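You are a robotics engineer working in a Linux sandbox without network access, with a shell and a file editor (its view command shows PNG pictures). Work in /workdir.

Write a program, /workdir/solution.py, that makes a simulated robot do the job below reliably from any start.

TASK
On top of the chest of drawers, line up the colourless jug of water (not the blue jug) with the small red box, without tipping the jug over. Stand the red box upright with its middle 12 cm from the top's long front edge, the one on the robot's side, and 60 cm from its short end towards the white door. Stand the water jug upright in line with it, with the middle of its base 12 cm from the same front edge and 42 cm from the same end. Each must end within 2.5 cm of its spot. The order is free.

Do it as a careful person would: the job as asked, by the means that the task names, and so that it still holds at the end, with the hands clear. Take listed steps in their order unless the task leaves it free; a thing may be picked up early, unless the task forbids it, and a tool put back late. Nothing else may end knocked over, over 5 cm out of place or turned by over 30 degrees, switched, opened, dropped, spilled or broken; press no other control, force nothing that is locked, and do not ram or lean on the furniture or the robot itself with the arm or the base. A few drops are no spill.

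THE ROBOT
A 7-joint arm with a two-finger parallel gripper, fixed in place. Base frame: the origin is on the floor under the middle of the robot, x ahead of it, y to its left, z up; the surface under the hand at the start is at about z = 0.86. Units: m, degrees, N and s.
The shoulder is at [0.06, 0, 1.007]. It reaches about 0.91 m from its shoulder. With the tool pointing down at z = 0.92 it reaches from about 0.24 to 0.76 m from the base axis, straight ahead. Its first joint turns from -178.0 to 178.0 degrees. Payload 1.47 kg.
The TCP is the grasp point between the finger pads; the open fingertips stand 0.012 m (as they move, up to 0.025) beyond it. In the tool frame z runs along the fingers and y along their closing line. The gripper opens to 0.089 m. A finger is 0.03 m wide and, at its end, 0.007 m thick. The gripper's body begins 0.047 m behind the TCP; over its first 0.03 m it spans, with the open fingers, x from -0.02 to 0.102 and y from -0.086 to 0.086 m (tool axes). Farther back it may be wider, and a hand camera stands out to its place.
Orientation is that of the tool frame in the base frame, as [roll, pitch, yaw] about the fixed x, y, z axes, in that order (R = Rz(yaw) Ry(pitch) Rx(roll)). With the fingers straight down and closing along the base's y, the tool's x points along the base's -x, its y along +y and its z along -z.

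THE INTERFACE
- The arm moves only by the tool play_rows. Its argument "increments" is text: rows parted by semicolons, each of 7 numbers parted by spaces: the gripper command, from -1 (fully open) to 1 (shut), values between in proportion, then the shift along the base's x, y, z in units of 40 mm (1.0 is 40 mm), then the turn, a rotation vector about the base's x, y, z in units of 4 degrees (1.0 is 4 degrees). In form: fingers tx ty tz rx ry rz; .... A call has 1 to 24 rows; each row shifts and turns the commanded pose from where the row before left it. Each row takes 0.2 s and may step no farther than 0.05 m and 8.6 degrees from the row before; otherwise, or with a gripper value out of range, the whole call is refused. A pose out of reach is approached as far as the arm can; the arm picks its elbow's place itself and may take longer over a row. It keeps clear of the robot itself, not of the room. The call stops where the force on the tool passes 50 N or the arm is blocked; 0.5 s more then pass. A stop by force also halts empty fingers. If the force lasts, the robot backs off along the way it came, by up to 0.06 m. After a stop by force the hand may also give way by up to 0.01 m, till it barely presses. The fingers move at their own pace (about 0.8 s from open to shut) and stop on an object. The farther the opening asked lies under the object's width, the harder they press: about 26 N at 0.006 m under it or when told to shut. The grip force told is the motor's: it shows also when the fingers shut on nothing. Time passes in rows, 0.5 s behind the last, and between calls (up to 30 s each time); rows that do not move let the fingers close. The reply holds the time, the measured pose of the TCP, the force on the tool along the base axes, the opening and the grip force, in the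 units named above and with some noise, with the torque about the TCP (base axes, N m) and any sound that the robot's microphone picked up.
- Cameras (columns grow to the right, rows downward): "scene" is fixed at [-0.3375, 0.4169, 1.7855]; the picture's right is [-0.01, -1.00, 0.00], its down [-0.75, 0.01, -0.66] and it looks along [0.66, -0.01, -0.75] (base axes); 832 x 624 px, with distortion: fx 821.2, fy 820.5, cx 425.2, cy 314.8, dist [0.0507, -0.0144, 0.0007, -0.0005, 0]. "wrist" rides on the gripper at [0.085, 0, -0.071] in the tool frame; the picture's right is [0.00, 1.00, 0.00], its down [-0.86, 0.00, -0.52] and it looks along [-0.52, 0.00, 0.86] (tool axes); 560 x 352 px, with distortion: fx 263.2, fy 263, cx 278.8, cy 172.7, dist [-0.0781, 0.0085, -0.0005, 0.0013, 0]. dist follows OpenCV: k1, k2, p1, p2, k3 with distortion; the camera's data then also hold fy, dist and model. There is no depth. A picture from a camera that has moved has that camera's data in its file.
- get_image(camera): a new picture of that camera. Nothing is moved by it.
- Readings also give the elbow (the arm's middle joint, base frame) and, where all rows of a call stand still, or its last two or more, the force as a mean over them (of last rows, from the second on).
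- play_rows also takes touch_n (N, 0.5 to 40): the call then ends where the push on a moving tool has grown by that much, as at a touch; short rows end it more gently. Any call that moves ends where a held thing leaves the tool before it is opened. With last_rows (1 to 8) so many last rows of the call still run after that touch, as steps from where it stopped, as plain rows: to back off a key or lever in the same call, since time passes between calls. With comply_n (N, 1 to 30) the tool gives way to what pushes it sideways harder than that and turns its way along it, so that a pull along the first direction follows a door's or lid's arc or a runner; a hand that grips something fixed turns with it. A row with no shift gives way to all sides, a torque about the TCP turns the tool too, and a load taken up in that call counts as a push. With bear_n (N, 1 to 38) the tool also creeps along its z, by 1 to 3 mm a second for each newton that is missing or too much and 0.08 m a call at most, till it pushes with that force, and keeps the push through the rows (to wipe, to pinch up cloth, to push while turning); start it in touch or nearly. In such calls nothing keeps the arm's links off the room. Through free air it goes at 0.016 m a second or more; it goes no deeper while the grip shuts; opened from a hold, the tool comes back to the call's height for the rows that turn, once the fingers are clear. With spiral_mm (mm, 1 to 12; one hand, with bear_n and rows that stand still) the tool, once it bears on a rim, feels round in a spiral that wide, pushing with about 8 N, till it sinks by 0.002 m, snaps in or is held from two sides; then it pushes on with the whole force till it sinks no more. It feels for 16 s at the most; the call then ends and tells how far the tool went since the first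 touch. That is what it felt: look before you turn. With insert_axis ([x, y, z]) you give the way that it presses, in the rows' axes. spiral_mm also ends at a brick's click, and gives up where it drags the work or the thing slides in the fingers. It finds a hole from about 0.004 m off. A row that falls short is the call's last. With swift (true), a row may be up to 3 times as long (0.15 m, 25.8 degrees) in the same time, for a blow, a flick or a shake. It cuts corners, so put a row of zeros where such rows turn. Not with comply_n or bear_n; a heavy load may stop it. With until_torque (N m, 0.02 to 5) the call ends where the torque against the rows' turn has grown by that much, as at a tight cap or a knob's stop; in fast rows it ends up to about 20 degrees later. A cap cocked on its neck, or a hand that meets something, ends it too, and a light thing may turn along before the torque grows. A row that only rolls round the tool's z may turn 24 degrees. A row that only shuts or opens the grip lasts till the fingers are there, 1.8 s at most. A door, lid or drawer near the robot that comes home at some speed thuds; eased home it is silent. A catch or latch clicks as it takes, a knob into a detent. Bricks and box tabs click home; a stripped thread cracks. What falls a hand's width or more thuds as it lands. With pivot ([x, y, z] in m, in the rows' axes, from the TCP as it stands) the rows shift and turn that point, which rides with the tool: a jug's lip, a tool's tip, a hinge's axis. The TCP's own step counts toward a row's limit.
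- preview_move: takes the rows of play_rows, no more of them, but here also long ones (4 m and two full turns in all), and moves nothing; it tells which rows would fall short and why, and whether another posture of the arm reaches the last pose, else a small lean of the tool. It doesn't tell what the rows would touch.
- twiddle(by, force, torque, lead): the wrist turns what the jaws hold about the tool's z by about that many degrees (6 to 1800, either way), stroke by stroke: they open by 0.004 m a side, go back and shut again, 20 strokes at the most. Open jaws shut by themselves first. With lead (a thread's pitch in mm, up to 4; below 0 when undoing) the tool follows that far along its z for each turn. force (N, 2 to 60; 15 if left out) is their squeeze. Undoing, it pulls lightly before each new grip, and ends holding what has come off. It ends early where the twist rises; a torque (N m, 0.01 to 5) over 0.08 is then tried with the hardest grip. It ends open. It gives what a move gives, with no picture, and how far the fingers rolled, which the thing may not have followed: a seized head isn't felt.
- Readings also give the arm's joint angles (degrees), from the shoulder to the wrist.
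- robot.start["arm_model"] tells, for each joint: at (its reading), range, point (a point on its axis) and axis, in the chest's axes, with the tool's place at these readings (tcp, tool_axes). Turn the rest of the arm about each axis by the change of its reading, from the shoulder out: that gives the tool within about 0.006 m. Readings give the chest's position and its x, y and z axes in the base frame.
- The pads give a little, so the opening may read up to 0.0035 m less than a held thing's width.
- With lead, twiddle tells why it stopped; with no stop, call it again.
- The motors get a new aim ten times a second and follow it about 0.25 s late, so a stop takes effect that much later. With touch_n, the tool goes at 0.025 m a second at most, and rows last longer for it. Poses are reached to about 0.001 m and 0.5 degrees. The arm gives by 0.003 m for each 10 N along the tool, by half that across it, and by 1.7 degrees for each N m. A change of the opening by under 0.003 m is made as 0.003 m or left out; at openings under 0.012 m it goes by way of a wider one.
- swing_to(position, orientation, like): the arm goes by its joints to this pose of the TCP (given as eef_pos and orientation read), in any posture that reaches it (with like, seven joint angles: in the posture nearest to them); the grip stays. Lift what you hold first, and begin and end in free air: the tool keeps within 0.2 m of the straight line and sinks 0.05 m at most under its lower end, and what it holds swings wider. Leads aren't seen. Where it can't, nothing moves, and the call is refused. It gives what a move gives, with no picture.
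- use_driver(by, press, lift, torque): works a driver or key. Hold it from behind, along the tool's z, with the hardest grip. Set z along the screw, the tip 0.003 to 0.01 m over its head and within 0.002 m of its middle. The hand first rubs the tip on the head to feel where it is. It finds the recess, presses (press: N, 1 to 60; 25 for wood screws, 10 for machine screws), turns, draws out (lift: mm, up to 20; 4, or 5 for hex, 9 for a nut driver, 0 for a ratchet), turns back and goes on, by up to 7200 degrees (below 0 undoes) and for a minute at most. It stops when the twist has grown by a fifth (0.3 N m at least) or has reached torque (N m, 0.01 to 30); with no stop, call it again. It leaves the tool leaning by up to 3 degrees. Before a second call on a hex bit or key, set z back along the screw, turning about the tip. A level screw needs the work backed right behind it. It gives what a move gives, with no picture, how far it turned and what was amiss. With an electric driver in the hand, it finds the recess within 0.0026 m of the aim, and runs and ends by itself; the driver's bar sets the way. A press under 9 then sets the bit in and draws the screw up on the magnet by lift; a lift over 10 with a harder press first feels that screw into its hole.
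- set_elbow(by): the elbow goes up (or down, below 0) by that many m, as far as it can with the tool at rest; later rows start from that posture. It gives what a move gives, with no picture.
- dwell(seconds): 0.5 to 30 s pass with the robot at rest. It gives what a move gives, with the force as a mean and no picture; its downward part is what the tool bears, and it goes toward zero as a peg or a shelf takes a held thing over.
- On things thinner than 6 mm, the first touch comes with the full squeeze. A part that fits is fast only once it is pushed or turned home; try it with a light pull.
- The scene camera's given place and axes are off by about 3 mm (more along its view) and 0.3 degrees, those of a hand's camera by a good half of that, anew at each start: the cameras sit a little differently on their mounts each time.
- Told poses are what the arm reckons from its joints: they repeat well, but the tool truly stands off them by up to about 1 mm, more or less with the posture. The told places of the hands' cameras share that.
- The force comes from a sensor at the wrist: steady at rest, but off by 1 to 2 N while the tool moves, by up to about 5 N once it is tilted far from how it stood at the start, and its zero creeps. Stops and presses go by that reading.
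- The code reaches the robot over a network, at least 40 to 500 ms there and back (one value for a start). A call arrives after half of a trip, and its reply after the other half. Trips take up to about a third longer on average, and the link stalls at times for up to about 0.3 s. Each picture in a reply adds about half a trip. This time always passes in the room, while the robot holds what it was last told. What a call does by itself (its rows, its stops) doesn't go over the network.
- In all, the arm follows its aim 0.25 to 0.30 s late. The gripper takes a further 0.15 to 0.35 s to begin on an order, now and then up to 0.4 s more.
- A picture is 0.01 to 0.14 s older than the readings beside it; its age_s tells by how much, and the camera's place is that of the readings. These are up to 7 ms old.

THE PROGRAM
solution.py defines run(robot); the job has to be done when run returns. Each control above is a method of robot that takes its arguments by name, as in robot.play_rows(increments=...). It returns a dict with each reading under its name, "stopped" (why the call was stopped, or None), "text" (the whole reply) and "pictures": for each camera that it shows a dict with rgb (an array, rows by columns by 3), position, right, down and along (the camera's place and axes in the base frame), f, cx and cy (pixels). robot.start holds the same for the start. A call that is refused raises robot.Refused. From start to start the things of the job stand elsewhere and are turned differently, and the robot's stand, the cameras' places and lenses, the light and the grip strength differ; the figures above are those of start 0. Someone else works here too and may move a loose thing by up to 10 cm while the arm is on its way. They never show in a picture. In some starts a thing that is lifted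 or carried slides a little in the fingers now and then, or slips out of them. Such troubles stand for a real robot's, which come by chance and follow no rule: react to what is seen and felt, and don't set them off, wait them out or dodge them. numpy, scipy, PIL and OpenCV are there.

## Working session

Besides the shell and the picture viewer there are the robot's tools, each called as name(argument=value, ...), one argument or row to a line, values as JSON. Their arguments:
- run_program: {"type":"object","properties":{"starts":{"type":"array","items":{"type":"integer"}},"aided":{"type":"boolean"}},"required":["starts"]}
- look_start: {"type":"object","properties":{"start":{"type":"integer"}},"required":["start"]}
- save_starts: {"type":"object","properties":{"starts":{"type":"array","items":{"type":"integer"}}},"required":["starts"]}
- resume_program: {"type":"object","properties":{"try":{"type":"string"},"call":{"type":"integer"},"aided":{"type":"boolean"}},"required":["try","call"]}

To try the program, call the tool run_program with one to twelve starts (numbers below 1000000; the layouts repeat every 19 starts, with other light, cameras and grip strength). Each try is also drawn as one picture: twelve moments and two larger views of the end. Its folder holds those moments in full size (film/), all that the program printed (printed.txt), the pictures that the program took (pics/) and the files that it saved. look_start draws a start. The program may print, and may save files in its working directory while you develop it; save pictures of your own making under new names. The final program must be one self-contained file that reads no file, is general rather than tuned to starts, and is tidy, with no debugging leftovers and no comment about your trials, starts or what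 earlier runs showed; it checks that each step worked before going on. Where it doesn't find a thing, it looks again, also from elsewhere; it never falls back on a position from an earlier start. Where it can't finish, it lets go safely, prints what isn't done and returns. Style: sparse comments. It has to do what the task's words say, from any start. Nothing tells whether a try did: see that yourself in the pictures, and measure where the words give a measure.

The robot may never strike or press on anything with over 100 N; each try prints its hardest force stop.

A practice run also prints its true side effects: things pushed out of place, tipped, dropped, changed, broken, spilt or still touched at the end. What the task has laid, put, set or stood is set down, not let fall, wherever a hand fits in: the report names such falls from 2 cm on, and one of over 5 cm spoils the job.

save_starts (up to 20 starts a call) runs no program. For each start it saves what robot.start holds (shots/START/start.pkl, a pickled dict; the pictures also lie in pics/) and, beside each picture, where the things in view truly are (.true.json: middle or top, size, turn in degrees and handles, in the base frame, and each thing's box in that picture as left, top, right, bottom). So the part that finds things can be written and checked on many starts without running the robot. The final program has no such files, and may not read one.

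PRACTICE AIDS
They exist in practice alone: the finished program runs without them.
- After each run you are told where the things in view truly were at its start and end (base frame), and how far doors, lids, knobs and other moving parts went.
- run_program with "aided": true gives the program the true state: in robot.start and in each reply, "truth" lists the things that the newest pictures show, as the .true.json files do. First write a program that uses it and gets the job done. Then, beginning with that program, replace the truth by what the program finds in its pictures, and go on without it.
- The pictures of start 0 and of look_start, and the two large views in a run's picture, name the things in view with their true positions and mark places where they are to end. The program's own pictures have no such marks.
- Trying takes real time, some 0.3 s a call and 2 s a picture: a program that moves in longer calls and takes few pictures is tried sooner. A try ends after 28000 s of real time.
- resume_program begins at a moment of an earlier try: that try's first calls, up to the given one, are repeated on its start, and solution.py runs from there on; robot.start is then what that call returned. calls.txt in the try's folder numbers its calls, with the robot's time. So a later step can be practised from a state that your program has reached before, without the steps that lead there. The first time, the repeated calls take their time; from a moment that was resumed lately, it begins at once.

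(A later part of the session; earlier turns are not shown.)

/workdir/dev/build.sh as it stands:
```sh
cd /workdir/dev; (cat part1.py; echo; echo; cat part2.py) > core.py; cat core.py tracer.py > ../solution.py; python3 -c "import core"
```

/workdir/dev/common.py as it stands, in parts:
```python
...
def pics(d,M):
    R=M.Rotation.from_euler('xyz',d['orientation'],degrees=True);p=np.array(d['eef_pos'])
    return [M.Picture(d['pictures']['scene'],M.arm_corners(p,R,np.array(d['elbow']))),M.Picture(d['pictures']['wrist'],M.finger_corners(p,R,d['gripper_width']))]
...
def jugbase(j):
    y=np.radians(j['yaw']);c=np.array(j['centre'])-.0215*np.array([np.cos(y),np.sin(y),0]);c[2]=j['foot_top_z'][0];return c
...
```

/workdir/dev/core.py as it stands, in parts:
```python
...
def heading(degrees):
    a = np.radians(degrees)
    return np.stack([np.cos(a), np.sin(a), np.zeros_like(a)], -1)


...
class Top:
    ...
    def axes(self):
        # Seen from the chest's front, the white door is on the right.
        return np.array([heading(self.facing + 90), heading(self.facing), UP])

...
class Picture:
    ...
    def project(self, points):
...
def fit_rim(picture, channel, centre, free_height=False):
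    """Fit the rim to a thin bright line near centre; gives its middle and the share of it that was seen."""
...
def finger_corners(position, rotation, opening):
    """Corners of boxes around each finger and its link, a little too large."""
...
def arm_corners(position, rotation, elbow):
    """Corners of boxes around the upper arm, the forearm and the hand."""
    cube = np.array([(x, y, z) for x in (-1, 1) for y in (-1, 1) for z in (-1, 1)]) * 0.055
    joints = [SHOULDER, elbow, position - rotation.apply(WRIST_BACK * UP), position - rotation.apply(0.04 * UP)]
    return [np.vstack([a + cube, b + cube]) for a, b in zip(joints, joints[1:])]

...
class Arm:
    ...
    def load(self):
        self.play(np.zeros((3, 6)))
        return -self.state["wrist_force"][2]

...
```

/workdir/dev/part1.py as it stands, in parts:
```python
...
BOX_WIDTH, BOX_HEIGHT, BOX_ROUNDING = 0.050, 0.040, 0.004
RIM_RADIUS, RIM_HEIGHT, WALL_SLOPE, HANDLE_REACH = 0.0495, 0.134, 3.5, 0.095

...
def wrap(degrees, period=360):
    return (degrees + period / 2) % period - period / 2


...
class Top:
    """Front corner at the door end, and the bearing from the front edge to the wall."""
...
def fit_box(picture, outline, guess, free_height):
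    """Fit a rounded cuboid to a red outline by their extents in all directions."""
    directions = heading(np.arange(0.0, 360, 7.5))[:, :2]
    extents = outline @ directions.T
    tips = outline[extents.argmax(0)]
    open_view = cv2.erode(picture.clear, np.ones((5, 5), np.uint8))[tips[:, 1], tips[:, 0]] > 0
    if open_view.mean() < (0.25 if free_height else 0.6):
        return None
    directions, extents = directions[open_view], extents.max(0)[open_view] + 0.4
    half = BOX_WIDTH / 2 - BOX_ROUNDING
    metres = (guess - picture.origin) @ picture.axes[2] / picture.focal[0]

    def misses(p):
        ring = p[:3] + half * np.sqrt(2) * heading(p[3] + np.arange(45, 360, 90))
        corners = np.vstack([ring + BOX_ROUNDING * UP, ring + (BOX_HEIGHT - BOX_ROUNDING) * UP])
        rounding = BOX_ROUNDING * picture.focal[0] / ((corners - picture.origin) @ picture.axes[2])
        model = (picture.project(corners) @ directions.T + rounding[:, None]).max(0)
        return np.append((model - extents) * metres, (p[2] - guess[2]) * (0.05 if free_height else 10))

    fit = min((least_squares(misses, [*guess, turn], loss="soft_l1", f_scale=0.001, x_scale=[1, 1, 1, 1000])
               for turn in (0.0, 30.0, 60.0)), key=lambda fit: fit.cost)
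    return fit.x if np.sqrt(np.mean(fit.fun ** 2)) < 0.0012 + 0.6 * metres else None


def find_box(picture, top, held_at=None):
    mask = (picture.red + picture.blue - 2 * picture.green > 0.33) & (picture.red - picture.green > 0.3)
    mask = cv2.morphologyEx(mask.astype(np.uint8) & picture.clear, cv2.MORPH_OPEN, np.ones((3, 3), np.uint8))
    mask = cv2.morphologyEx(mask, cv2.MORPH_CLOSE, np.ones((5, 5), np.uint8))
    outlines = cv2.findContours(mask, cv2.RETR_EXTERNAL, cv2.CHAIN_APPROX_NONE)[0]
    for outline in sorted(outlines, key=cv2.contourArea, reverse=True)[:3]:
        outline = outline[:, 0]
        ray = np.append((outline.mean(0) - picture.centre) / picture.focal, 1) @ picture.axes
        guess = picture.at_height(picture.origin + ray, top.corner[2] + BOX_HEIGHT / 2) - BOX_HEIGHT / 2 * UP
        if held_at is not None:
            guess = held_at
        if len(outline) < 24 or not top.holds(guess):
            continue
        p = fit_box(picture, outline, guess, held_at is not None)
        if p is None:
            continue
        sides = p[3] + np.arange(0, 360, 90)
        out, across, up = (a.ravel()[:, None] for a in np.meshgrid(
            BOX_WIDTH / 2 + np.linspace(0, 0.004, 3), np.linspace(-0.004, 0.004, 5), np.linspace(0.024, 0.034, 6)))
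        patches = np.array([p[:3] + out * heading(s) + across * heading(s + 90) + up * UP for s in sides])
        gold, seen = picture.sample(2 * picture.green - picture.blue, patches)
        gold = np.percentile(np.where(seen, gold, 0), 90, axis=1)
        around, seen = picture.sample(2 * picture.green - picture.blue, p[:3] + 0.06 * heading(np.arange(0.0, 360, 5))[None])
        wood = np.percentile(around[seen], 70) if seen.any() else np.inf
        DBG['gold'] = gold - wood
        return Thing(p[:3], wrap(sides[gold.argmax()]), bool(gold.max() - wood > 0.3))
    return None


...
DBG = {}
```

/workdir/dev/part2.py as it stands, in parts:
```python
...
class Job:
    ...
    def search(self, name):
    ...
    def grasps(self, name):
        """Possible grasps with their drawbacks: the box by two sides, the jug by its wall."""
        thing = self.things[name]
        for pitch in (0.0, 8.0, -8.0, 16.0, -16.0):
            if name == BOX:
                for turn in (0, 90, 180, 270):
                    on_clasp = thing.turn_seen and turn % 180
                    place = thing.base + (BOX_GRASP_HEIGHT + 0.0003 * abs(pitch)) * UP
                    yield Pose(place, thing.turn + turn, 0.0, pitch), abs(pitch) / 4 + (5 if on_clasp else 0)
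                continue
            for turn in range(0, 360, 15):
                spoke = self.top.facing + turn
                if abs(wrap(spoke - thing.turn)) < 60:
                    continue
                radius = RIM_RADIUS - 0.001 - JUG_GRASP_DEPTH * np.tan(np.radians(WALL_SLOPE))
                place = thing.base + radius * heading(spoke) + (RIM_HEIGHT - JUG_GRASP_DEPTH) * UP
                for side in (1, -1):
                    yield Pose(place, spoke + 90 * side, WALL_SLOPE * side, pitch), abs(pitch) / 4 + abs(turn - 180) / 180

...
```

run_program(
  starts=[0,7,15],
  aided=true,
)

```text
start 0: the program ran to its end; ended at 209 s after 116 calls; force stops 0; side effects: none; picture: runs/008_start0/film.png
truly, at the start (base frame, m): red ring box middle [0.132, 0.518, 0.873], turned 45.0 degrees; stock chest top top [0.297, 0.368, 0.86], turned 45.0 degrees; water jug middle [0.59, 0.087, 0.928], turned -55.0 degrees; jug of bath detergent middle [0.705, 0.2, 0.928], turned -45.0 degrees; wire drawer middle [0.502, 0.159, 0.78], slid to 0.0 (shut 0.0, open 0.26); signets drawer middle [0.295, 0.366, 0.78], slid to 0.0 (shut 0.0, open 0.26)
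truly, at the end (base frame, m): red ring box middle [0.132, 0.518, 0.873], turned 45.0 degrees; stock chest top top [0.297, 0.368, 0.86], turned 45.0 degrees; water jug middle [0.316, 0.298, 0.928], turned -55.0 degrees; red ring box lid middle [0.132, 0.518, 0.89], turned to -0.0 degrees (shut 0.0, open 100.0); finished drawer middle [0.088, 0.573, 0.78], slid to 0.0 (shut 0.0, open 0.26); signets drawer middle [0.295, 0.366, 0.78], slid to 0.0 (shut 0.0, open 0.26); sheet drawer middle [0.088, 0.573, 0.683], slid to 0.0 (shut 0.0, open 0.26); stones drawer middle [0.295, 0.366, 0.683], slid to 0.0 (shut 0.0, open 0.26)
truly, parts that move: wire drawer slides from 0 (shut) to 260 (open) mm: 0 at the start, 0 to 0 on the way, 0 at the end; signets drawer slides from 0 (shut) to 260 (open) mm: 0 at the start, 0 to 0 on the way, 0 at the end; red ring box lid turns from 0 (shut) to 100 (open) degrees: -0 at the start, -0 to -0 on the way, -0 at the end; finished drawer slides from 0 (shut) to 260 (open) mm: 0 at the start, 0 to 0 on the way, 0 at the end; sheet drawer slides from 0 (shut) to 260 (open) mm: 0 at the start, 0 to 0 on the way, 0 at the end; stones drawer slides from 0 (shut) to 260 (open) mm: 0 at the start, 0 to 0 on the way, 0 at the end; scrap drawer slides from 0 (shut) to 260 (open) mm: 0 at the start, 0 to 0 on the way, 0 at the end; orders drawer slides from 0 (shut) to 260 (open) mm: 0 at the start, 0 to 0 on the way, 0 at the end
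Moving the red box: the red box is no longer there.
Moving the red box: the red box is no longer there.
Moving the red box: the red box is no longer there.
Moving the red box: the red box is no longer there.
Moving the red box: the red box is no longer there.
Moving the red box: the red box is no longer there.
Moving the red box: the red box is no longer there.
Moving the red box: the red box is no longer there.
Not done: the red box stands 8.6 cm from its spot.
Done: the water jug stands 0.4 cm from its spot.

start 7: the program ran to its end; ended at 99 s after 77 calls; force stops 0; side effects: none; picture: runs/008_start7/film.png
truly, at the start (base frame, m): red ring box middle [0.189, 0.631, 0.873], turned -39.0 degrees; stock chest top top [0.332, 0.474, 0.86], turned 45.0 degrees; water jug middle [0.416, 0.493, 0.928], turned -55.0 degrees; jug of bath detergent middle [0.694, 0.297, 0.928], turned -45.0 degrees; wire drawer middle [0.538, 0.265, 0.78], slid to 0.0 (shut 0.0, open 0.26)
truly, at the end (base frame, m): red ring box middle [0.205, 0.537, 0.873], turned -41.0 degrees; stock chest top top [0.332, 0.474, 0.86], turned 45.0 degrees; water jug middle [0.348, 0.405, 0.928], turned -52.0 degrees; red ring box lid middle [0.205, 0.537, 0.89], turned to -0.0 degrees (shut 0.0, open 100.0); signets drawer middle [0.331, 0.472, 0.78], slid to 0.0 (shut 0.0, open 0.26); finished drawer middle [0.124, 0.679, 0.78], slid to 0.0 (shut 0.0, open 0.26)
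truly, parts that move: wire drawer slides from 0 (shut) to 260 (open) mm: 0 at the start, 0 to 0 on the way, 0 at the end; red ring box lid turns from 0 (shut) to 100 (open) degrees: -0 at the start, -0 to -0 on the way, -0 at the end; signets drawer slides from 0 (shut) to 260 (open) mm: 0 at the start, 0 to 0 on the way, 0 at the end; finished drawer slides from 0 (shut) to 260 (open) mm: 0 at the start, 0 to 0 on the way, 0 at the end; sheet drawer slides from 0 (shut) to 260 (open) mm: 0 at the start, 0 to 0 on the way, 0 at the end; stones drawer slides from 0 (shut) to 260 (open) mm: 0 at the start, 0 to 0 on the way, 0 at the end; scrap drawer slides from 0 (shut) to 260 (open) mm: 0 at the start, 0 to 0 on the way, 0 at the end; orders drawer slides from 0 (shut) to 260 (open) mm: 0 at the start, 0 to 0 on the way, 0 at the end
Moving the red box: the red box is no longer there.
Moving the red box: the red box is no longer there.
Moving the red box: the red box is no longer there.
Moving the red box: the red box is no longer there.
Moving the red box: the red box is no longer there.
Done: the red box stands 1.4 cm from its spot.
Done: the water jug stands 0.2 cm from its spot.

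start 15: the program ran to its end; ended at 127 s after 104 calls; force stops 0; side effects: none; picture: runs/008_start15/film.png
truly, at the start (base frame, m): red ring box middle [0.142, 0.584, 0.873], turned -22.0 degrees; stock chest top top [0.297, 0.438, 0.86], turned 45.0 degrees; water jug middle [0.429, 0.416, 0.928], turned -55.0 degrees; red ring box lid middle [0.141, 0.584, 0.89], turned to -0.0 degrees (shut 0.0, open 100.0); signets drawer middle [0.295, 0.437, 0.78], slid to 0.0 (shut 0.0, open 0.26); finished drawer middle [0.088, 0.644, 0.78], slid to 0.0 (shut 0.0, open 0.26)
truly, at the end (base frame, m): red ring box middle [0.142, 0.584, 0.873], turned -22.0 degrees; stock chest top top [0.297, 0.438, 0.86], turned 45.0 degrees; water jug middle [0.318, 0.372, 0.928], turned -54.0 degrees; red ring box lid middle [0.141, 0.584, 0.89], turned to -0.0 degrees (shut 0.0, open 100.0); finished drawer middle [0.088, 0.644, 0.78], slid to 0.0 (shut 0.0, open 0.26); signets drawer middle [0.295, 0.437, 0.78], slid to 0.0 (shut 0.0, open 0.26)
truly, parts that move: red ring box lid turns from 0 (shut) to 100 (open) degrees: -0 at the start, -0 to -0 on the way, -0 at the end; signets drawer slides from 0 (shut) to 260 (open) mm: 0 at the start, 0 to 0 on the way, 0 at the end; finished drawer slides from 0 (shut) to 260 (open) mm: 0 at the start, 0 to 0 on the way, 0 at the end; wire drawer slides from 0 (shut) to 260 (open) mm: 0 at the start, 0 to 0 on the way, 0 at the end
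Moving the red box: the red box is no longer there.
Moving the red box: the red box is no longer there.
Moving the red box: the red box is no longer there.
Moving the red box: the red box is no longer there.
Moving the red box: the red box is no longer there.
Moving the red box: the red box is no longer there.
Moving the red box: the red box is no longer there.
Moving the red box: the red box is no longer there.
Not done: the red box stands 7.6 cm from its spot.
Done: the water jug stands 0.5 cm from its spot.
```

```bash
cd /workdir/dev; cat >> common.py <<'E'
import glob
def runpics(run,M,cam='wrist'):
    "yield (entry, Picture, rgb)"
    E=pickle.load(open(f'{run}/pics.pkl','rb'))
    fs={}
    for f in sorted(glob.glob(f'{run}/pics/*.json')):
        if f.endswith('true.json'): continue
        d=json.load(open(f));fs.setdefault(tuple(np.round(d['position'],4)),[]).append((f,d))
    for e in E:
        c=fs[tuple(np.round(e['origin'],4))];f,d=c.pop(0) if len(c)>1 else c[0]
        if cam and e['camera']!=cam: continue
        d=dict(d);d['rgb']=cv2.imread(f[:-5]+'.png')[:,:,::-1];s=e['state'];e['file']=f[:-5]+'.png'
        R=M.Rotation.from_euler('xyz',s['orientation'],degrees=True);p=np.array(s['eef_pos'])
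        yield e,M.Picture(d,M.finger_corners(p,R,s['gripper_width']) if e['camera']=='wrist' else M.arm_corners(p,R,np.array(s['elbow']))),d['rgb']
E
ls ../runs/008_start0; cut -c1-210 ../runs/008_start7/trace.txt | head -48
cat > t_box.py <<'E'
from common import *
import core as M
ims=[]
for run in ('008_start0','008_start7','008_start15'):
    k=0
    for e,p,rgb in runpics('../runs/'+run,M):
        if e['state']['eef_pos'][2]<.96 and k<2:
            k+=1
            b=e['truth']['red ring box'];c=np.array(b['centre']);c[2]=b['foot_top_z'][0]
            ring=c+.025*2**.5*M.heading(b['yaw']+np.arange(45,360,90));uv=p.project(np.vstack([ring,ring+.04*M.UP]))
            im=cv2.resize(rgb[:,:,::-1],None,fx=3,fy=3,interpolation=cv2.INTER_CUBIC)
            mask=(p.red+p.blue-2*p.green>.33)&(p.red-p.green>.3)
            cv2.drawContours(im,[c*3+1 for c in cv2.findContours(mask.astype(np.uint8),1,1)[0]],-1,(0,255,0),1)
            for q in uv: cv2.circle(im,tuple(int(x) for x in q*3+1),3,(255,255,0),-1)
            x,y=(uv.mean(0)*3).astype(int);ims.append(cv2.getRectSubPix(im,(500,500),(int(x),int(y))))
cv2.imwrite('z.png',np.vstack([np.hstack(ims[0::2]),np.hstack(ims[1::2])]))
E
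python3 t_box.py
```

```text
calls.txt
film
film.png
pics
pics.pkl
printed.txt
solution.py
trace.txt
      TRUE red ring box [0.189, 0.631, 0.873] -39.0 0
      TRUE water jug [0.416, 0.493, 0.928] -55.0 0
      TRUE jug of bath detergent [0.694, 0.297, 0.928] -45.0 0
1 play 2.8 [0.5451, 0.248, 1.1396] [-179.8, -0.1, 135.2] F [-0.1, 0.0, -0.1] T [0.01, -0.01, 0.0] w 0.0888 0.1 j 10.7 -106.2  
2 get_image wrist
3 play 5.4 [0.3744, 0.4172, 1.1906] [179.7, -9.8, 134.7] F [0.0, -0.1, -0.4] T [0.02, -0.01, -0.01] w 0.0888 0.1 j 20.4 -81.1  
4 get_image wrist
5 play 7.9 [0.2049, 0.5872, 1.1789] [180.0, -19.9, 135.2] F [0.2, -0.3, 0.0] T [0.05, 0.02, 0.0] w 0.0888 0.2 j 28.1 -57.8  
6 get_image wrist
   seen {'red box': (array([0.1813, 0.6327, 0.8584]), 142.3, False), 'water jug': (array([0.3989, 0.5137, 0.8584]), -60.0, True), 'blue jug': (array([0.6735, 0.3178, 0.8584]), -48.0, True)}
   seen {'blue jug': (array([0.6789, 0.3121, 0.8584]), -48.0, True)}
   seen {'water jug': (array([0.4027, 0.5104, 0.8584]), -60.0, True), 'blue jug': (array([0.6755, 0.3086, 0.8584]), -45.0, True)}
   seen {'red box': (array([0.1857, 0.6302, 0.8584]), 139.3, False), 'water jug': (array([0.4014, 0.5091, 0.8584]), -60.0, True)}
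   TOP [0.5449 0.0398 0.8584] 44.95015712372675
7 play 10.8 [0.1842, 0.6196, 1.0588] [179.9, -0.1, 134.6] F [0.4, 0.5, 0.3] T [-0.07, 0.06, 0.0] w 0.0888 0.1 j 22.5 -50.1  
8 get_image wrist
   seen {'red box': (array([0.1868, 0.6306, 0.8583]), 140.7, True), 'water jug': (array([0.4029, 0.5086, 0.8584]), -60.0, True)}
   grasp red box Pose(position=array([0.1868, 0.6306, 0.8863]), yaw=np.float64(-39.26835084504273), roll=0.0, pitch=0.0)
9 play 12.3 [0.1835, 0.6165, 1.0582] [-179.8, 0.2, 141.2] F [0.0, 0.0, 0.1] T [0.0, 0.01, 0.0] w 0.0888 0.1 j 23.6 -56.4  
10 play 13.5 [0.1868, 0.6304, 1.038] [179.9, -0.1, 140.7] F [-0.2, 0.0, 0.1] T [0.0, -0.03, 0.0] w 0.0888 0.1 j 23.2 -55.9  
11 play 15.1 [0.1872, 0.6309, 0.9466] [179.8, -0.1, 140.6] F [-0.1, -0.1, 0.0] T [0.02, -0.02, 0.0] w 0.0888 0.1 j 23.6 -54.4  
      TRUE red ring box [0.199, 0.576, 0.873] -38.0 0
12 get_image wrist
      TRUE red ring box [0.199, 0.574, 0.873] -38.0 0
   seen {}
13 play 17.8 [0.1872, 0.6306, 1.0385] [179.8, -0.2, 140.7] F [0.0, 0.3, 0.0] T [-0.05, 0.0, 0.0] w 0.0888 0.0 j 23.6 -55.9  
      TRUE red ring box [0.205, 0.537, 0.873] -41.0 0
14 play 19.1 [0.1853, 0.6214, 1.0585] [179.8, -0.2, 140.7] F [-0.2, 0.0, 0.2] T [0.0, -0.03, 0.0] w 0.0888 0.1 j 23.8 -56.0  
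15 play 21.5 [0.4027, 0.5085, 1.0886] [-179.8, -0.2, 135.0] F [-0.3, 0.0, -0.1] T [-0.01, -0.04, 0.0] w 0.0888 0.0 j 20.4 -74.0  
16 get_image wrist
   seen {'water jug': (array([0.4043, 0.5099, 0.8584]), -57.0, True)}
   grasp water jug Pose(position=array([0.3707, 0.4764, 0.9744]), yaw=np.float64(-45.04984287627326), roll=3.5, pitch=0.0)
17 play 23.6 [0.4025, 0.5084, 1.088] [-179.7, -0.1, 135.0] F [-0.1, 0.2, 0.2] T [-0.03, 0.0, 0.0] w 0.0436 0.0 j 20.4 -74.0  
18 play 25.0 [0.3714, 0.4758, 1.0588] [176.6, -0.2, 134.9] F [0.0, -0.1, 0.2] T [0.03, -0.01, -0.01] w 0.0436 0.1 j 22.1 -73.7  
19 play 26.3 [0.3703, 0.4769, 1.034] [176.3, 0.1, 134.9] F [0.1, 0.1, -0.2] T [-0.01, 0.02, 0.0] w 0.0436 0.2 j 22.0 -73.3  
20 get_image wrist
   seen {'water jug': (array([0.4039, 0.5102, 0.8584]), -57.0, True)}
21 play 27.9 [0.3703, 0.4765, 1.0266] [176.2, 0.1, 134.9] F [-0.1, 0.3, -0.2] T [-0.05, -0.03, -0.01] w 0.0436 0.0 j 22.0 -73.2  
22 play 31.2 [0.3698, 0.477, 0.9747] [176.9, 0.1, 134.9] F [-0.1, 0.2, 0.2] T [-0.03, -0.01, 0.0] w 0.0436 0.0 j 21.9 -72.5  
23 get_image wrist
   inhand water jug [ 0.0307  0.0321 -0.1128] exp [ 0.0341  0.0332 -0.1163] 0.34444444444444444
   route 2
24 play 32.6 [0.3698, 0.4771, 0.9749] [176.9, 0.1, 134.9] F [0.3, 0.0, 0.2] T [0.01, 0.05, 0.0] w 0.0436 0.1 j 22.0 -72.5  
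25 play 34.7 [0.3699, 0.4769, 0.9747] [176.9, 0.1, 134.8] F [0.3, -0.6, 0.0] T [0.04, 0.07, -0.07] w 0.0059 27.9 j 21.9 -72.4  
      TRUE water jug [0.417, 0.493, 0.928] -55.0 0
26 get_image wrist
   inhand water jug [ 0.0307  0.0324 -0.1126] exp [ 0.0307  0.0321 -0.1128] 0.35555555555555557
27 play 36.5 [0.37, 0.4768, 0.9897] [177.2, 0.1, 134.9] F [0.0, 0.3, -5.5] T [-0.21, 0.18, -0.01] w 0.0059 27.4 j 22.1 -72.8  
```

View /workdir/dev/z.png

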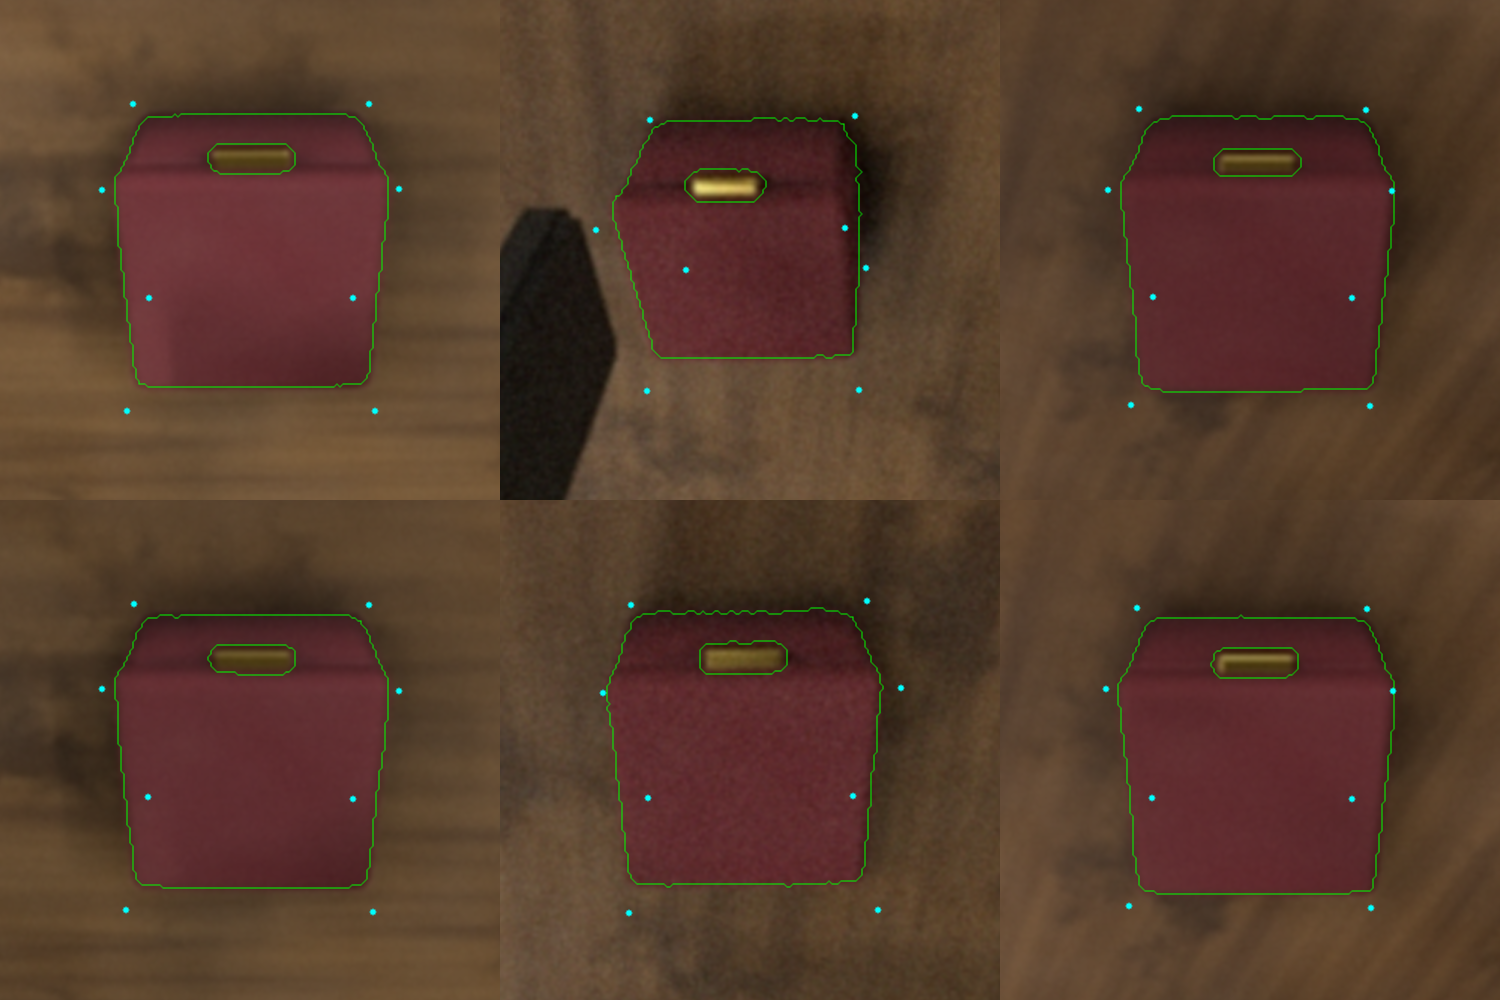

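```bash
cd /workdir/dev; cat > t_cal.py <<'E'
from common import *
import core as M
from scipy.optimize import least_squares
data=[];jd=[]
for run in ('008_start0','008_start7','008_start15'):
    k=0
    for e,p,rgb in runpics('../runs/'+run,M):
        T=e['truth']
        b=T['red ring box'];c=np.array(b['centre']);c[2]=b['foot_top_z'][0]
        uv=p.project(c+.02*M.UP)
        if 60<uv[0]<500 and 50<uv[1]<190 and k<6:
            mask=((p.red+p.blue-2*p.green>.33)&(p.red-p.green>.3)).astype(np.uint8)
            o=max(cv2.findContours(cv2.morphologyEx(mask,cv2.MORPH_OPEN,np.ones((3,3))),0,1)[0],key=cv2.contourArea)[:,0]
            data.append((p,o,c,b['yaw']));k+=1
        if 'water jug' in T:
            c=jugbase(T['water jug'])
            for R in (.0495,):
                r,s=M.fit_rim(p,p.red,c+.134*M.UP,True)
                if s>.3 and len(jd)<200: jd.append([np.linalg.norm(r-p.origin),p.origin[2]-r[2],*(r-c),s])
D=M.heading(np.arange(0,360,7.5))[:,:2]
def res(q):
    W,H,r,pad=q[:4];out=[]
    for i,(p,o,c,y) in enumerate(data):
        dx,dy,dt=q[4+3*i:7+3*i]
        ring=c+[dx,dy,0]+(W/2-r)*2**.5*M.heading(y+dt*1000+np.arange(45,360,90));C=np.vstack([ring+r*M.UP,ring+(H-r)*M.UP])
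        ro=r*263/((C-p.origin)@p.axes[2])
        out.append((p.project(C)@D.T+ro[:,None]).max(0)-(o@D.T).max(0)-pad*1000);out.append([dx*1000,dy*1000])
    return np.concatenate(out)
f=least_squares(res,np.r_[.05,.034,.003,0,np.zeros(3*len(data))],loss='soft_l1');print(len(data),f.x[:4],np.std(f.fun));print(f.x[4:].reshape(-1,3).T*1000)
jd=np.array(jd);jd=jd[np.argsort(jd[:,0])]
for g in np.array_split(jd,8): print(g.mean(0),g.std(0)[2:5])
E
python3 t_cal.py
```

```text
18 [0.0512 0.0372 0.0063 0.0005] 0.7563906261000082
[[ 0.3851  0.5283  0.2818  0.5741  0.7148  0.1732 -3.0842 -1.9499 -1.8567 -1.4542 -1.1085 -1.8643  0.8205  0.9991  0.9341  0.6892  0.7745  0.9896]
 [-0.3406 -0.2609  0.2829 -0.2409 -0.4255  0.348  -0.6211 -0.4855 -0.9513 -1.1541 -0.9004 -1.2017  1.3758  1.1888  0.9699  0.5302  0.5386  0.8052]
 [-0.1691 -0.3045  0.0313 -0.0932  0.0047  0.356  -1.537  -0.2746 -0.9855 -0.7196 -0.2321 -0.7967 -0.1175  0.1807 -0.1875  0.0744 -0.0515 -0.061 ]]
[ 0.1076  0.049  -0.0037  0.      0.1394  0.3667] [0.0003 0.0007 0.0025]
[ 0.1103  0.0517 -0.0023 -0.0003  0.1371  0.4097] [0.0014 0.0008 0.0019]
[ 0.1681  0.1423 -0.0023 -0.0001  0.1407  0.9153] [0.0009 0.0009 0.0017]
[ 0.2561  0.1665 -0.0052  0.0017  0.1411  0.8875] [0.0028 0.0024 0.003 ]
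[ 0.3107  0.2295 -0.0054  0.0036  0.145   0.9254] [0.0012 0.0015 0.0023]
[ 0.3158  0.2168 -0.007   0.0031  0.1434  0.9429] [0.0022 0.0013 0.0013]
[ 0.317   0.2284 -0.0056  0.0056  0.1464  0.9667] [0.0007 0.0014 0.0022]
[ 0.3519  0.2274 -0.0063  0.0032  0.1445  0.7381] [0.0039 0.0062 0.0046]
```

```bash
cd /workdir/dev; cat > t_cal2.py <<'E'
from common import *
import core as M
runs=sorted(glob.glob('../runs/008*'))
for run in runs:
  P=[(e,p) for e,p,_ in runpics(run,M) if 'water jug' in e['truth']]
  for R in (.0505,.051,.0515,.052):
    M.RIM_RADIUS=R;jd=[]
    for e,p in P:
        c=jugbase(e['truth']['water jug'])
        r,s=M.fit_rim(p,p.red,c+.135*M.UP,True)
        if s>.3: jd.append([p.origin[2]-r[2],*(r-c),s])
    jd=np.array(jd)
    print(run[-7:],R,*[jd[(jd[:,0]>a)&(jd[:,0]<b)].mean(0)[1:]*1000 for a,b in((0,.08),(.08,.19),(.19,.4))])
E
python3 t_cal2.py
```

```text
_start0 0.0505 [ -1.5763  -0.6456 136.5239 376.1905] [ -0.0281  -0.627  137.9439 922.2222] [ -2.4424   1.6385 140.276  902.0202]
_start0 0.051 [ -0.5777  -0.8482 135.998  373.0159] [  0.6518  -1.138  136.4179 922.2222] [ -0.7816   0.0656 137.9894 902.0202]
_start0 0.0515 [  0.2912  -1.1153 135.535  374.6032] [  1.3329  -1.6504 134.8934 922.2222] [  0.8845  -1.5107 135.6981 902.0202]
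_start0 0.052 [  1.2244  -1.3452 135.0436 377.7778] [  2.0129  -2.1597 133.3639 919.4444] [  2.5314  -3.0695 133.4358 901.0101]
start15 0.0505 [ -1.597    0.3385 141.4058 375.    ] [ -2.3523   0.8969 142.3444 874.0741] [ -1.988    2.879  143.3353 964.1975]
start15 0.051 [ -0.4827   0.1869 140.8439 380.    ] [ -0.9133   0.5965 140.8915 862.963 ] [ -0.4415   1.4759 140.9751 964.1975]
start15 0.0515 [  0.4242  -0.0893 140.3729 380.    ] [  0.5171   0.2975 139.4375 862.963 ] [  1.0925   0.0869 138.6298 964.1975]
start15 0.052 [  1.3889  -0.3246 139.8575 382.2222] [  1.9409   0.0032 137.9844 862.963 ] [  2.6117  -1.3366 136.5668 898.8889]
_start7 0.0505 [  0.0288  -1.2437 134.9504 426.6667] [ -2.796   -1.052  135.8547 827.1605] [ -3.3907  -1.5386 137.2415 884.7222]
_start7 0.051 [  0.9869  -1.4717 134.412  428.8889] [ -1.4074  -2.2213 134.4722 828.3951] [ -2.0116  -2.3159 134.8227 884.7222]
_start7 0.0515 [  1.9615  -1.7016 133.8656 428.8889] [  0.0148  -3.3996 133.0752 829.6296] [ -0.6347  -3.0993 132.4147 884.7222]
_start7 0.052 [  2.9266  -1.9437 133.3282 431.1111] [  1.4432  -4.5867 131.6689 829.6296] [  0.7481  -3.8784 129.9989 884.7222]
```

```bash
cd /workdir/dev; grep TOP ../runs/008*/trace.txt; sed -i 's/^BOX_WIDTH, BOX_HEIGHT, BOX_ROUNDING = .*/BOX_WIDTH, BOX_HEIGHT, BOX_ROUNDING = 0.051, 0.037, 0.006/; s/= 0.0495, 0.134, 3.5, 0.095/= 0.051, 0.135, 3.5, 0.095/; s/extents.max(0)\[open_view\] + 0.4/extents.max(0)[open_view] + 0.5/' part1.py; sed -i 's/radius = RIM_RADIUS - 0.001 - JUG/radius = RIM_RADIUS - 0.0015 - JUG/' part2.py; sh build.sh;  cut -c1-190 ../runs/008_start7/trace.txt | sed -n 49,80p
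cat > t_eval.py <<'E'
from common import *
import core as M,sys
runs=sorted(sum([glob.glob('../runs/'+a+'*') for a in sys.argv[1:]],[]))
for run in runs:
    tl=[l for l in open(run+'/trace.txt') if 'TOP' in l][0].replace('[',' ').replace(']',' ').split()[1:]
    top=M.Top(np.array(tl[:3],float),float(tl[3]))
    for e,p,rgb in runpics(run,M):
        b=e['truth']['red ring box'];c=np.array(b['centre']);c[2]=b['foot_top_z'][0]
        uv=p.project(c+.02*M.UP)
        if 60<uv[0]<500 and 30<uv[1]<260:
            x=M.find_box(p,top)
            print(run[-7:],e['n'],'%.3f'%e['state']['eef_pos'][2],x and ((x.base-c)[:2]*1000).round(1),x and round(M.wrap(x.turn-b['yaw']-180),1),x and x.turn_seen,x and M.DBG['gold'].round(2))
E
python3 t_eval.py 008 | awk 'NR%2==0' | head -40
```

```text
../runs/008_start0/trace.txt:   TOP [ 0.5137 -0.0663  0.8596] 45.00112900335515
../runs/008_start15/trace.txt:   TOP [0.5128 0.0083 0.8651] 44.892493344005956
../runs/008_start7/trace.txt:   TOP [0.5449 0.0398 0.8584] 44.95015712372675
      TRUE water jug [0.416, 0.493, 0.942] -54.0 1
28 get_image wrist
   inhand water jug [ 0.0324  0.033  -0.1145] exp [ 0.0307  0.0324 -0.1126] 0.37777777777777777
29 play 37.9 [0.3699, 0.4765, 0.9897] [177.0, 0.1, 134.9] F [0.2, 0.1, -5.5] T [-0.19, 0.22, 0.0] w 0.0059 28.1 j 22.1 -72.8  
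30 play 39.7 [0.3362, 0.4326, 0.9911] [177.0, 0.1, 134.9] F [0.0, -0.2, -5.3] T [-0.14, 0.2, 0.0] w 0.0059 27.2 j 22.7 -75.0  
      TRUE water jug [0.383, 0.449, 0.938] -52.0 1
31 get_image wrist
   inhand water jug [ 0.0333  0.0337 -0.1201] exp [ 0.0324  0.033  -0.1145] 0.5333333333333333
32 play 41.1 [0.3359, 0.4329, 0.9912] [177.0, 0.1, 134.9] F [0.2, 0.3, -5.4] T [-0.21, 0.22, 0.0] w 0.0059 28.0 j 22.8 -75.0  
      TRUE water jug [0.383, 0.45, 0.938] -52.0 1
33 play 42.9 [0.3006, 0.3882, 0.9977] [176.9, 0.1, 134.9] F [-0.2, 0.0, -5.4] T [-0.18, 0.17, -0.01] w 0.0059 27.3 j 22.3 -78.1  
      TRUE water jug [0.348, 0.405, 0.945] -52.0 1
34 get_image wrist
      TRUE water jug [0.348, 0.405, 0.944] -52.0 1
   inhand water jug [ 0.034   0.0335 -0.1204] exp [ 0.0333  0.0337 -0.1201] 0.5222222222222223
35 play 44.4 [0.3006, 0.3882, 0.9978] [176.7, 0.1, 134.4] F [0.1, 0.2, -5.3] T [-0.21, 0.21, -0.01] w 0.0059 27.8 j 22.3 -77.6  
      TRUE water jug [0.348, 0.404, 0.945] -52.0 1
36 play 47.2 [0.3002, 0.3885, 0.9806] [176.6, 0.1, 134.4] F [-0.3, -0.5, -3.7] T [-0.12, 0.14, 0.0] w 0.0059 28.1 j 22.6 -77.2 stopped in row 11: the force on the tool changed by as much as 
      TRUE water jug [0.348, 0.405, 0.928] -52.0 0
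37 play 49.0 [0.3002, 0.3885, 0.9806] [176.6, 0.1, 134.4] F [0.0, 0.2, -0.1] T [-0.03, 0.0, 0.0] w 0.0439 0.0 j 22.6 -77.2  
38 play 51.0 [0.3007, 0.3886, 1.0588] [176.6, 0.1, 134.4] F [0.3, -0.3, -0.4] T [0.04, 0.03, 0.0] w 0.0439 0.1 j 22.0 -77.9  
39 play 53.1 [0.3006, 0.3886, 1.0585] [176.6, 0.1, 134.4] F [0.2, 0.1, -0.2] T [-0.01, 0.02, 0.0] w 0.0884 0.0 j 22.0 -77.9  
40 play 55.1 [0.2338, 0.5214, 1.1588] [-180.0, 0.0, 135.2] F [-0.3, 0.2, -0.2] T [-0.03, -0.04, 0.0] w 0.0884 0.1 j 31.2 -57.2  
41 get_image wrist
   seen {'red box': (array([0.2029, 0.5362, 0.8584]), 137.9, False), 'water jug': (array([0.3347, 0.4205, 0.8584]), -54.0, True)}
42 play 57.0 [0.2027, 0.5355, 1.0579] [-180.0, 0.0, 135.2] F [0.0, 0.3, -0.3] T [-0.04, 0.01, 0.0] w 0.0884 0.0 j 32.3 -54.0  
43 get_image wrist
   seen {'red box': (array([0.2034, 0.5359, 0.8583]), 138.2, True), 'water jug': (array([0.3359, 0.4199, 0.8584]), -54.0, True)}
   grasp red box Pose(position=array([0.2034, 0.5359, 0.8863]), yaw=np.float64(-41.80866935819631), roll=0.0, pitch=0.0)
44 play 58.5 [0.2046, 0.5361, 1.058] [-180.0, 0.0, 138.0] F [0.2, 0.1, -0.2] T [-0.02, 0.02, 0.0] w 0.0884 0.1 j 32.6 -56.9  
45 play 60.2 [0.2023, 0.5353, 0.9462] [-179.9, 0.0, 138.0] F [0.1, 0.5, 0.4] T [-0.08, 0.01, 0.0] w 0.0884 0.1 j 32.0 -55.3  
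46 get_image wrist
_start0 8 1.059 [ 0.7 -0.4] -0.4 True [-0.4  -1.09  0.48 -0.15]
_start0 47 1.059 [ 0.7 -0.4] -0.1 True [-0.42 -1.1   0.47 -0.15]
_start0 54 0.948 [0.4 0.5] 0.3 True [-0.19 -0.11  0.4  -0.4 ]
_start0 60 1.059 [ 0.7 -0.2] -0.1 True [-0.46 -1.14  0.52 -0.17]
_start0 68 1.060 [ 0.8 -0.5] -0.0 True [-0.45 -1.12  0.55 -0.18]
_start0 72 0.948 [0.4 0.7] -0.1 True [-0.18 -0.25  0.36 -0.31]
_start0 78 1.060 [ 0.7 -0.4] -0.1 True [-0.45 -1.08  0.52 -0.16]
_start0 86 1.059 [ 0.8 -0.4] -0.1 True [-0.43 -1.11  0.51 -0.18]
_start0 90 0.947 [0.4 0.8] 0.0 True [-0.15 -0.24  0.34 -0.3 ]
_start0 99 1.060 [ 1.  -0.4] 0.0 True [-0.42 -1.1   0.51 -0.17]
_start0 107 1.060 [ 0.7 -0.4] 0.1 True [-0.44 -1.1   0.53 -0.19]
_start0 111 0.948 [0.3 0.5] -0.1 True [-0.15 -0.24  0.47 -0.3 ]
start15 0 1.088 [-2.   1.8] 1.0 True [-0.72 -0.11  0.41 -1.11]
start15 8 1.066 [-0.1  2.4] 0.1 True [-0.85  0.57 -0.28 -0.63]
start15 41 1.066 [-0.4  1.7] 0.1 True [-0.8   0.58 -0.27 -0.66]
start15 45 0.952 [-1.1  1.7] 0.3 True [-0.18  0.65 -0.04 -0.05]
start15 51 1.065 [-0.1  2.1] 0.0 True [-0.8   0.59 -0.26 -0.64]
start15 59 1.065 [-0.2  2. ] 0.3 True [-0.77  0.57 -0.28 -0.64]
start15 63 0.953 [-1.2  1.8] 0.1 True [-0.18  0.73 -0.05 -0.05]
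start15 69 1.065 [-0.1  1.8] 0.0 True [-0.65 -0.79  0.57 -0.29]
start15 77 1.065 [-0.3  1.6] -0.1 True [-0.81  0.54 -0.27 -0.67]
start15 81 0.953 [-1.4  1.9] 0.2 True [-0.16  0.5  -0.05 -0.06]
start15 87 1.065 [0.3 1.8] -0.0 True [-0.79  0.56 -0.28 -0.64]
start15 95 1.064 [-0.3  2.1] 0.2 True [-0.83  0.57 -0.28 -0.67]
start15 99 0.952 [-1.4  1.9] 0.3 True [-0.18  0.74 -0.05 -0.05]
_start7 6 1.179 [-3.1 -0.7] -1.6 False [-0.63  0.2  -0.33 -0.61]
_start7 12 0.947 [-1.3 -0. ] -0.4 True [-0.31  1.1  -0.01 -0.02]
_start7 43 1.058 [-1.1 -1.6] -0.7 True [-0.28 -0.44  0.38 -0.14]
_start7 49 1.159 [-1.8 -1.5] -0.8 True [-0.69  0.31 -0.17 -0.38]
_start7 56 0.946 [-0.7 -1.2] -0.1 True [-0.3   0.68 -0.12 -0.05]
_start7 63 1.059 [-1.  -1.5] -0.9 True [-0.44  0.39 -0.12 -0.26]
_start7 69 1.158 [-2.  -1.3] -1.2 True [-0.65  0.39 -0.15 -0.37]
_start7 74 0.946 [-0.3 -1.4] -0.6 True [-0.28  0.64 -0.11 -0.07]
```

```bash
cd /workdir/dev; python3 - <<'E'
s=open('part1.py').read()
s=s.replace("bool(gold.max() - wood > 0.3))","bool(gold.max() > max(wood + 0.15, np.sort(gold)[-2] + 0.2)))")
open('part1.py','w').write(s)
E
sh build.sh
cat > summ.py <<'E'
from common import *
import sys,re
runs=sorted(sum([glob.glob('../runs/'+a+'*') for a in sys.argv[1:]],[]))
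for run in runs:
    n=int(run.split('start')[1]);T0=load(n%19)[1];o=np.array(T0['stock chest top']['top'])-.46*U-.15*V
    L=open(run+'/trace.txt').read().split('\n')
    tl=[l for l in L if 'TOP' in l][0].replace('[',' ').replace(']',' ').split()[1:];d=np.array(tl[:3],float)-o
    E=pickle.load(open(run+'/pics.pkl','rb'));T=E[-1]['truth'];s=''
    if T:
        b=np.array(T['red ring box']['centre'])-o;j=jugbase(T['water jug'])-o
        s='box %5.1f %5.1f jug %5.1f %5.1f'%(b@U*1e3-600,b@V*1e3-120,j@U*1e3-420,j@V*1e3-120)
        s+=' maxtilt %d'%max(int(l.split()[-1]) for l in L if 'TRUE water' in l)
    j7=[float(re.search(r' j (\S+) (\S+)',l).group(2)) for l in L if ' play ' in l];j3=[float(re.search(r' j (\S+) (\S+)',l).group(1)) for l in L if ' play ' in l]
    print(run[8:],'t',E[-1]['state']['t'],'top du %.1f dv %.1f dz %.1f dyaw %.2f'%(d@U*1e3,d@V*1e3,d[2]*1e3,float(tl[3])-45),s,'j7 %.0f j3 %.0f'%(max(np.abs(j7)),max(np.abs(j3))),'grasps',sum('grasp' in l for l in L),[l for l in open(run+'/printed.txt').read().split('\n') if l and not l.startswith('Done')])
E
```

```text
(no output)
```

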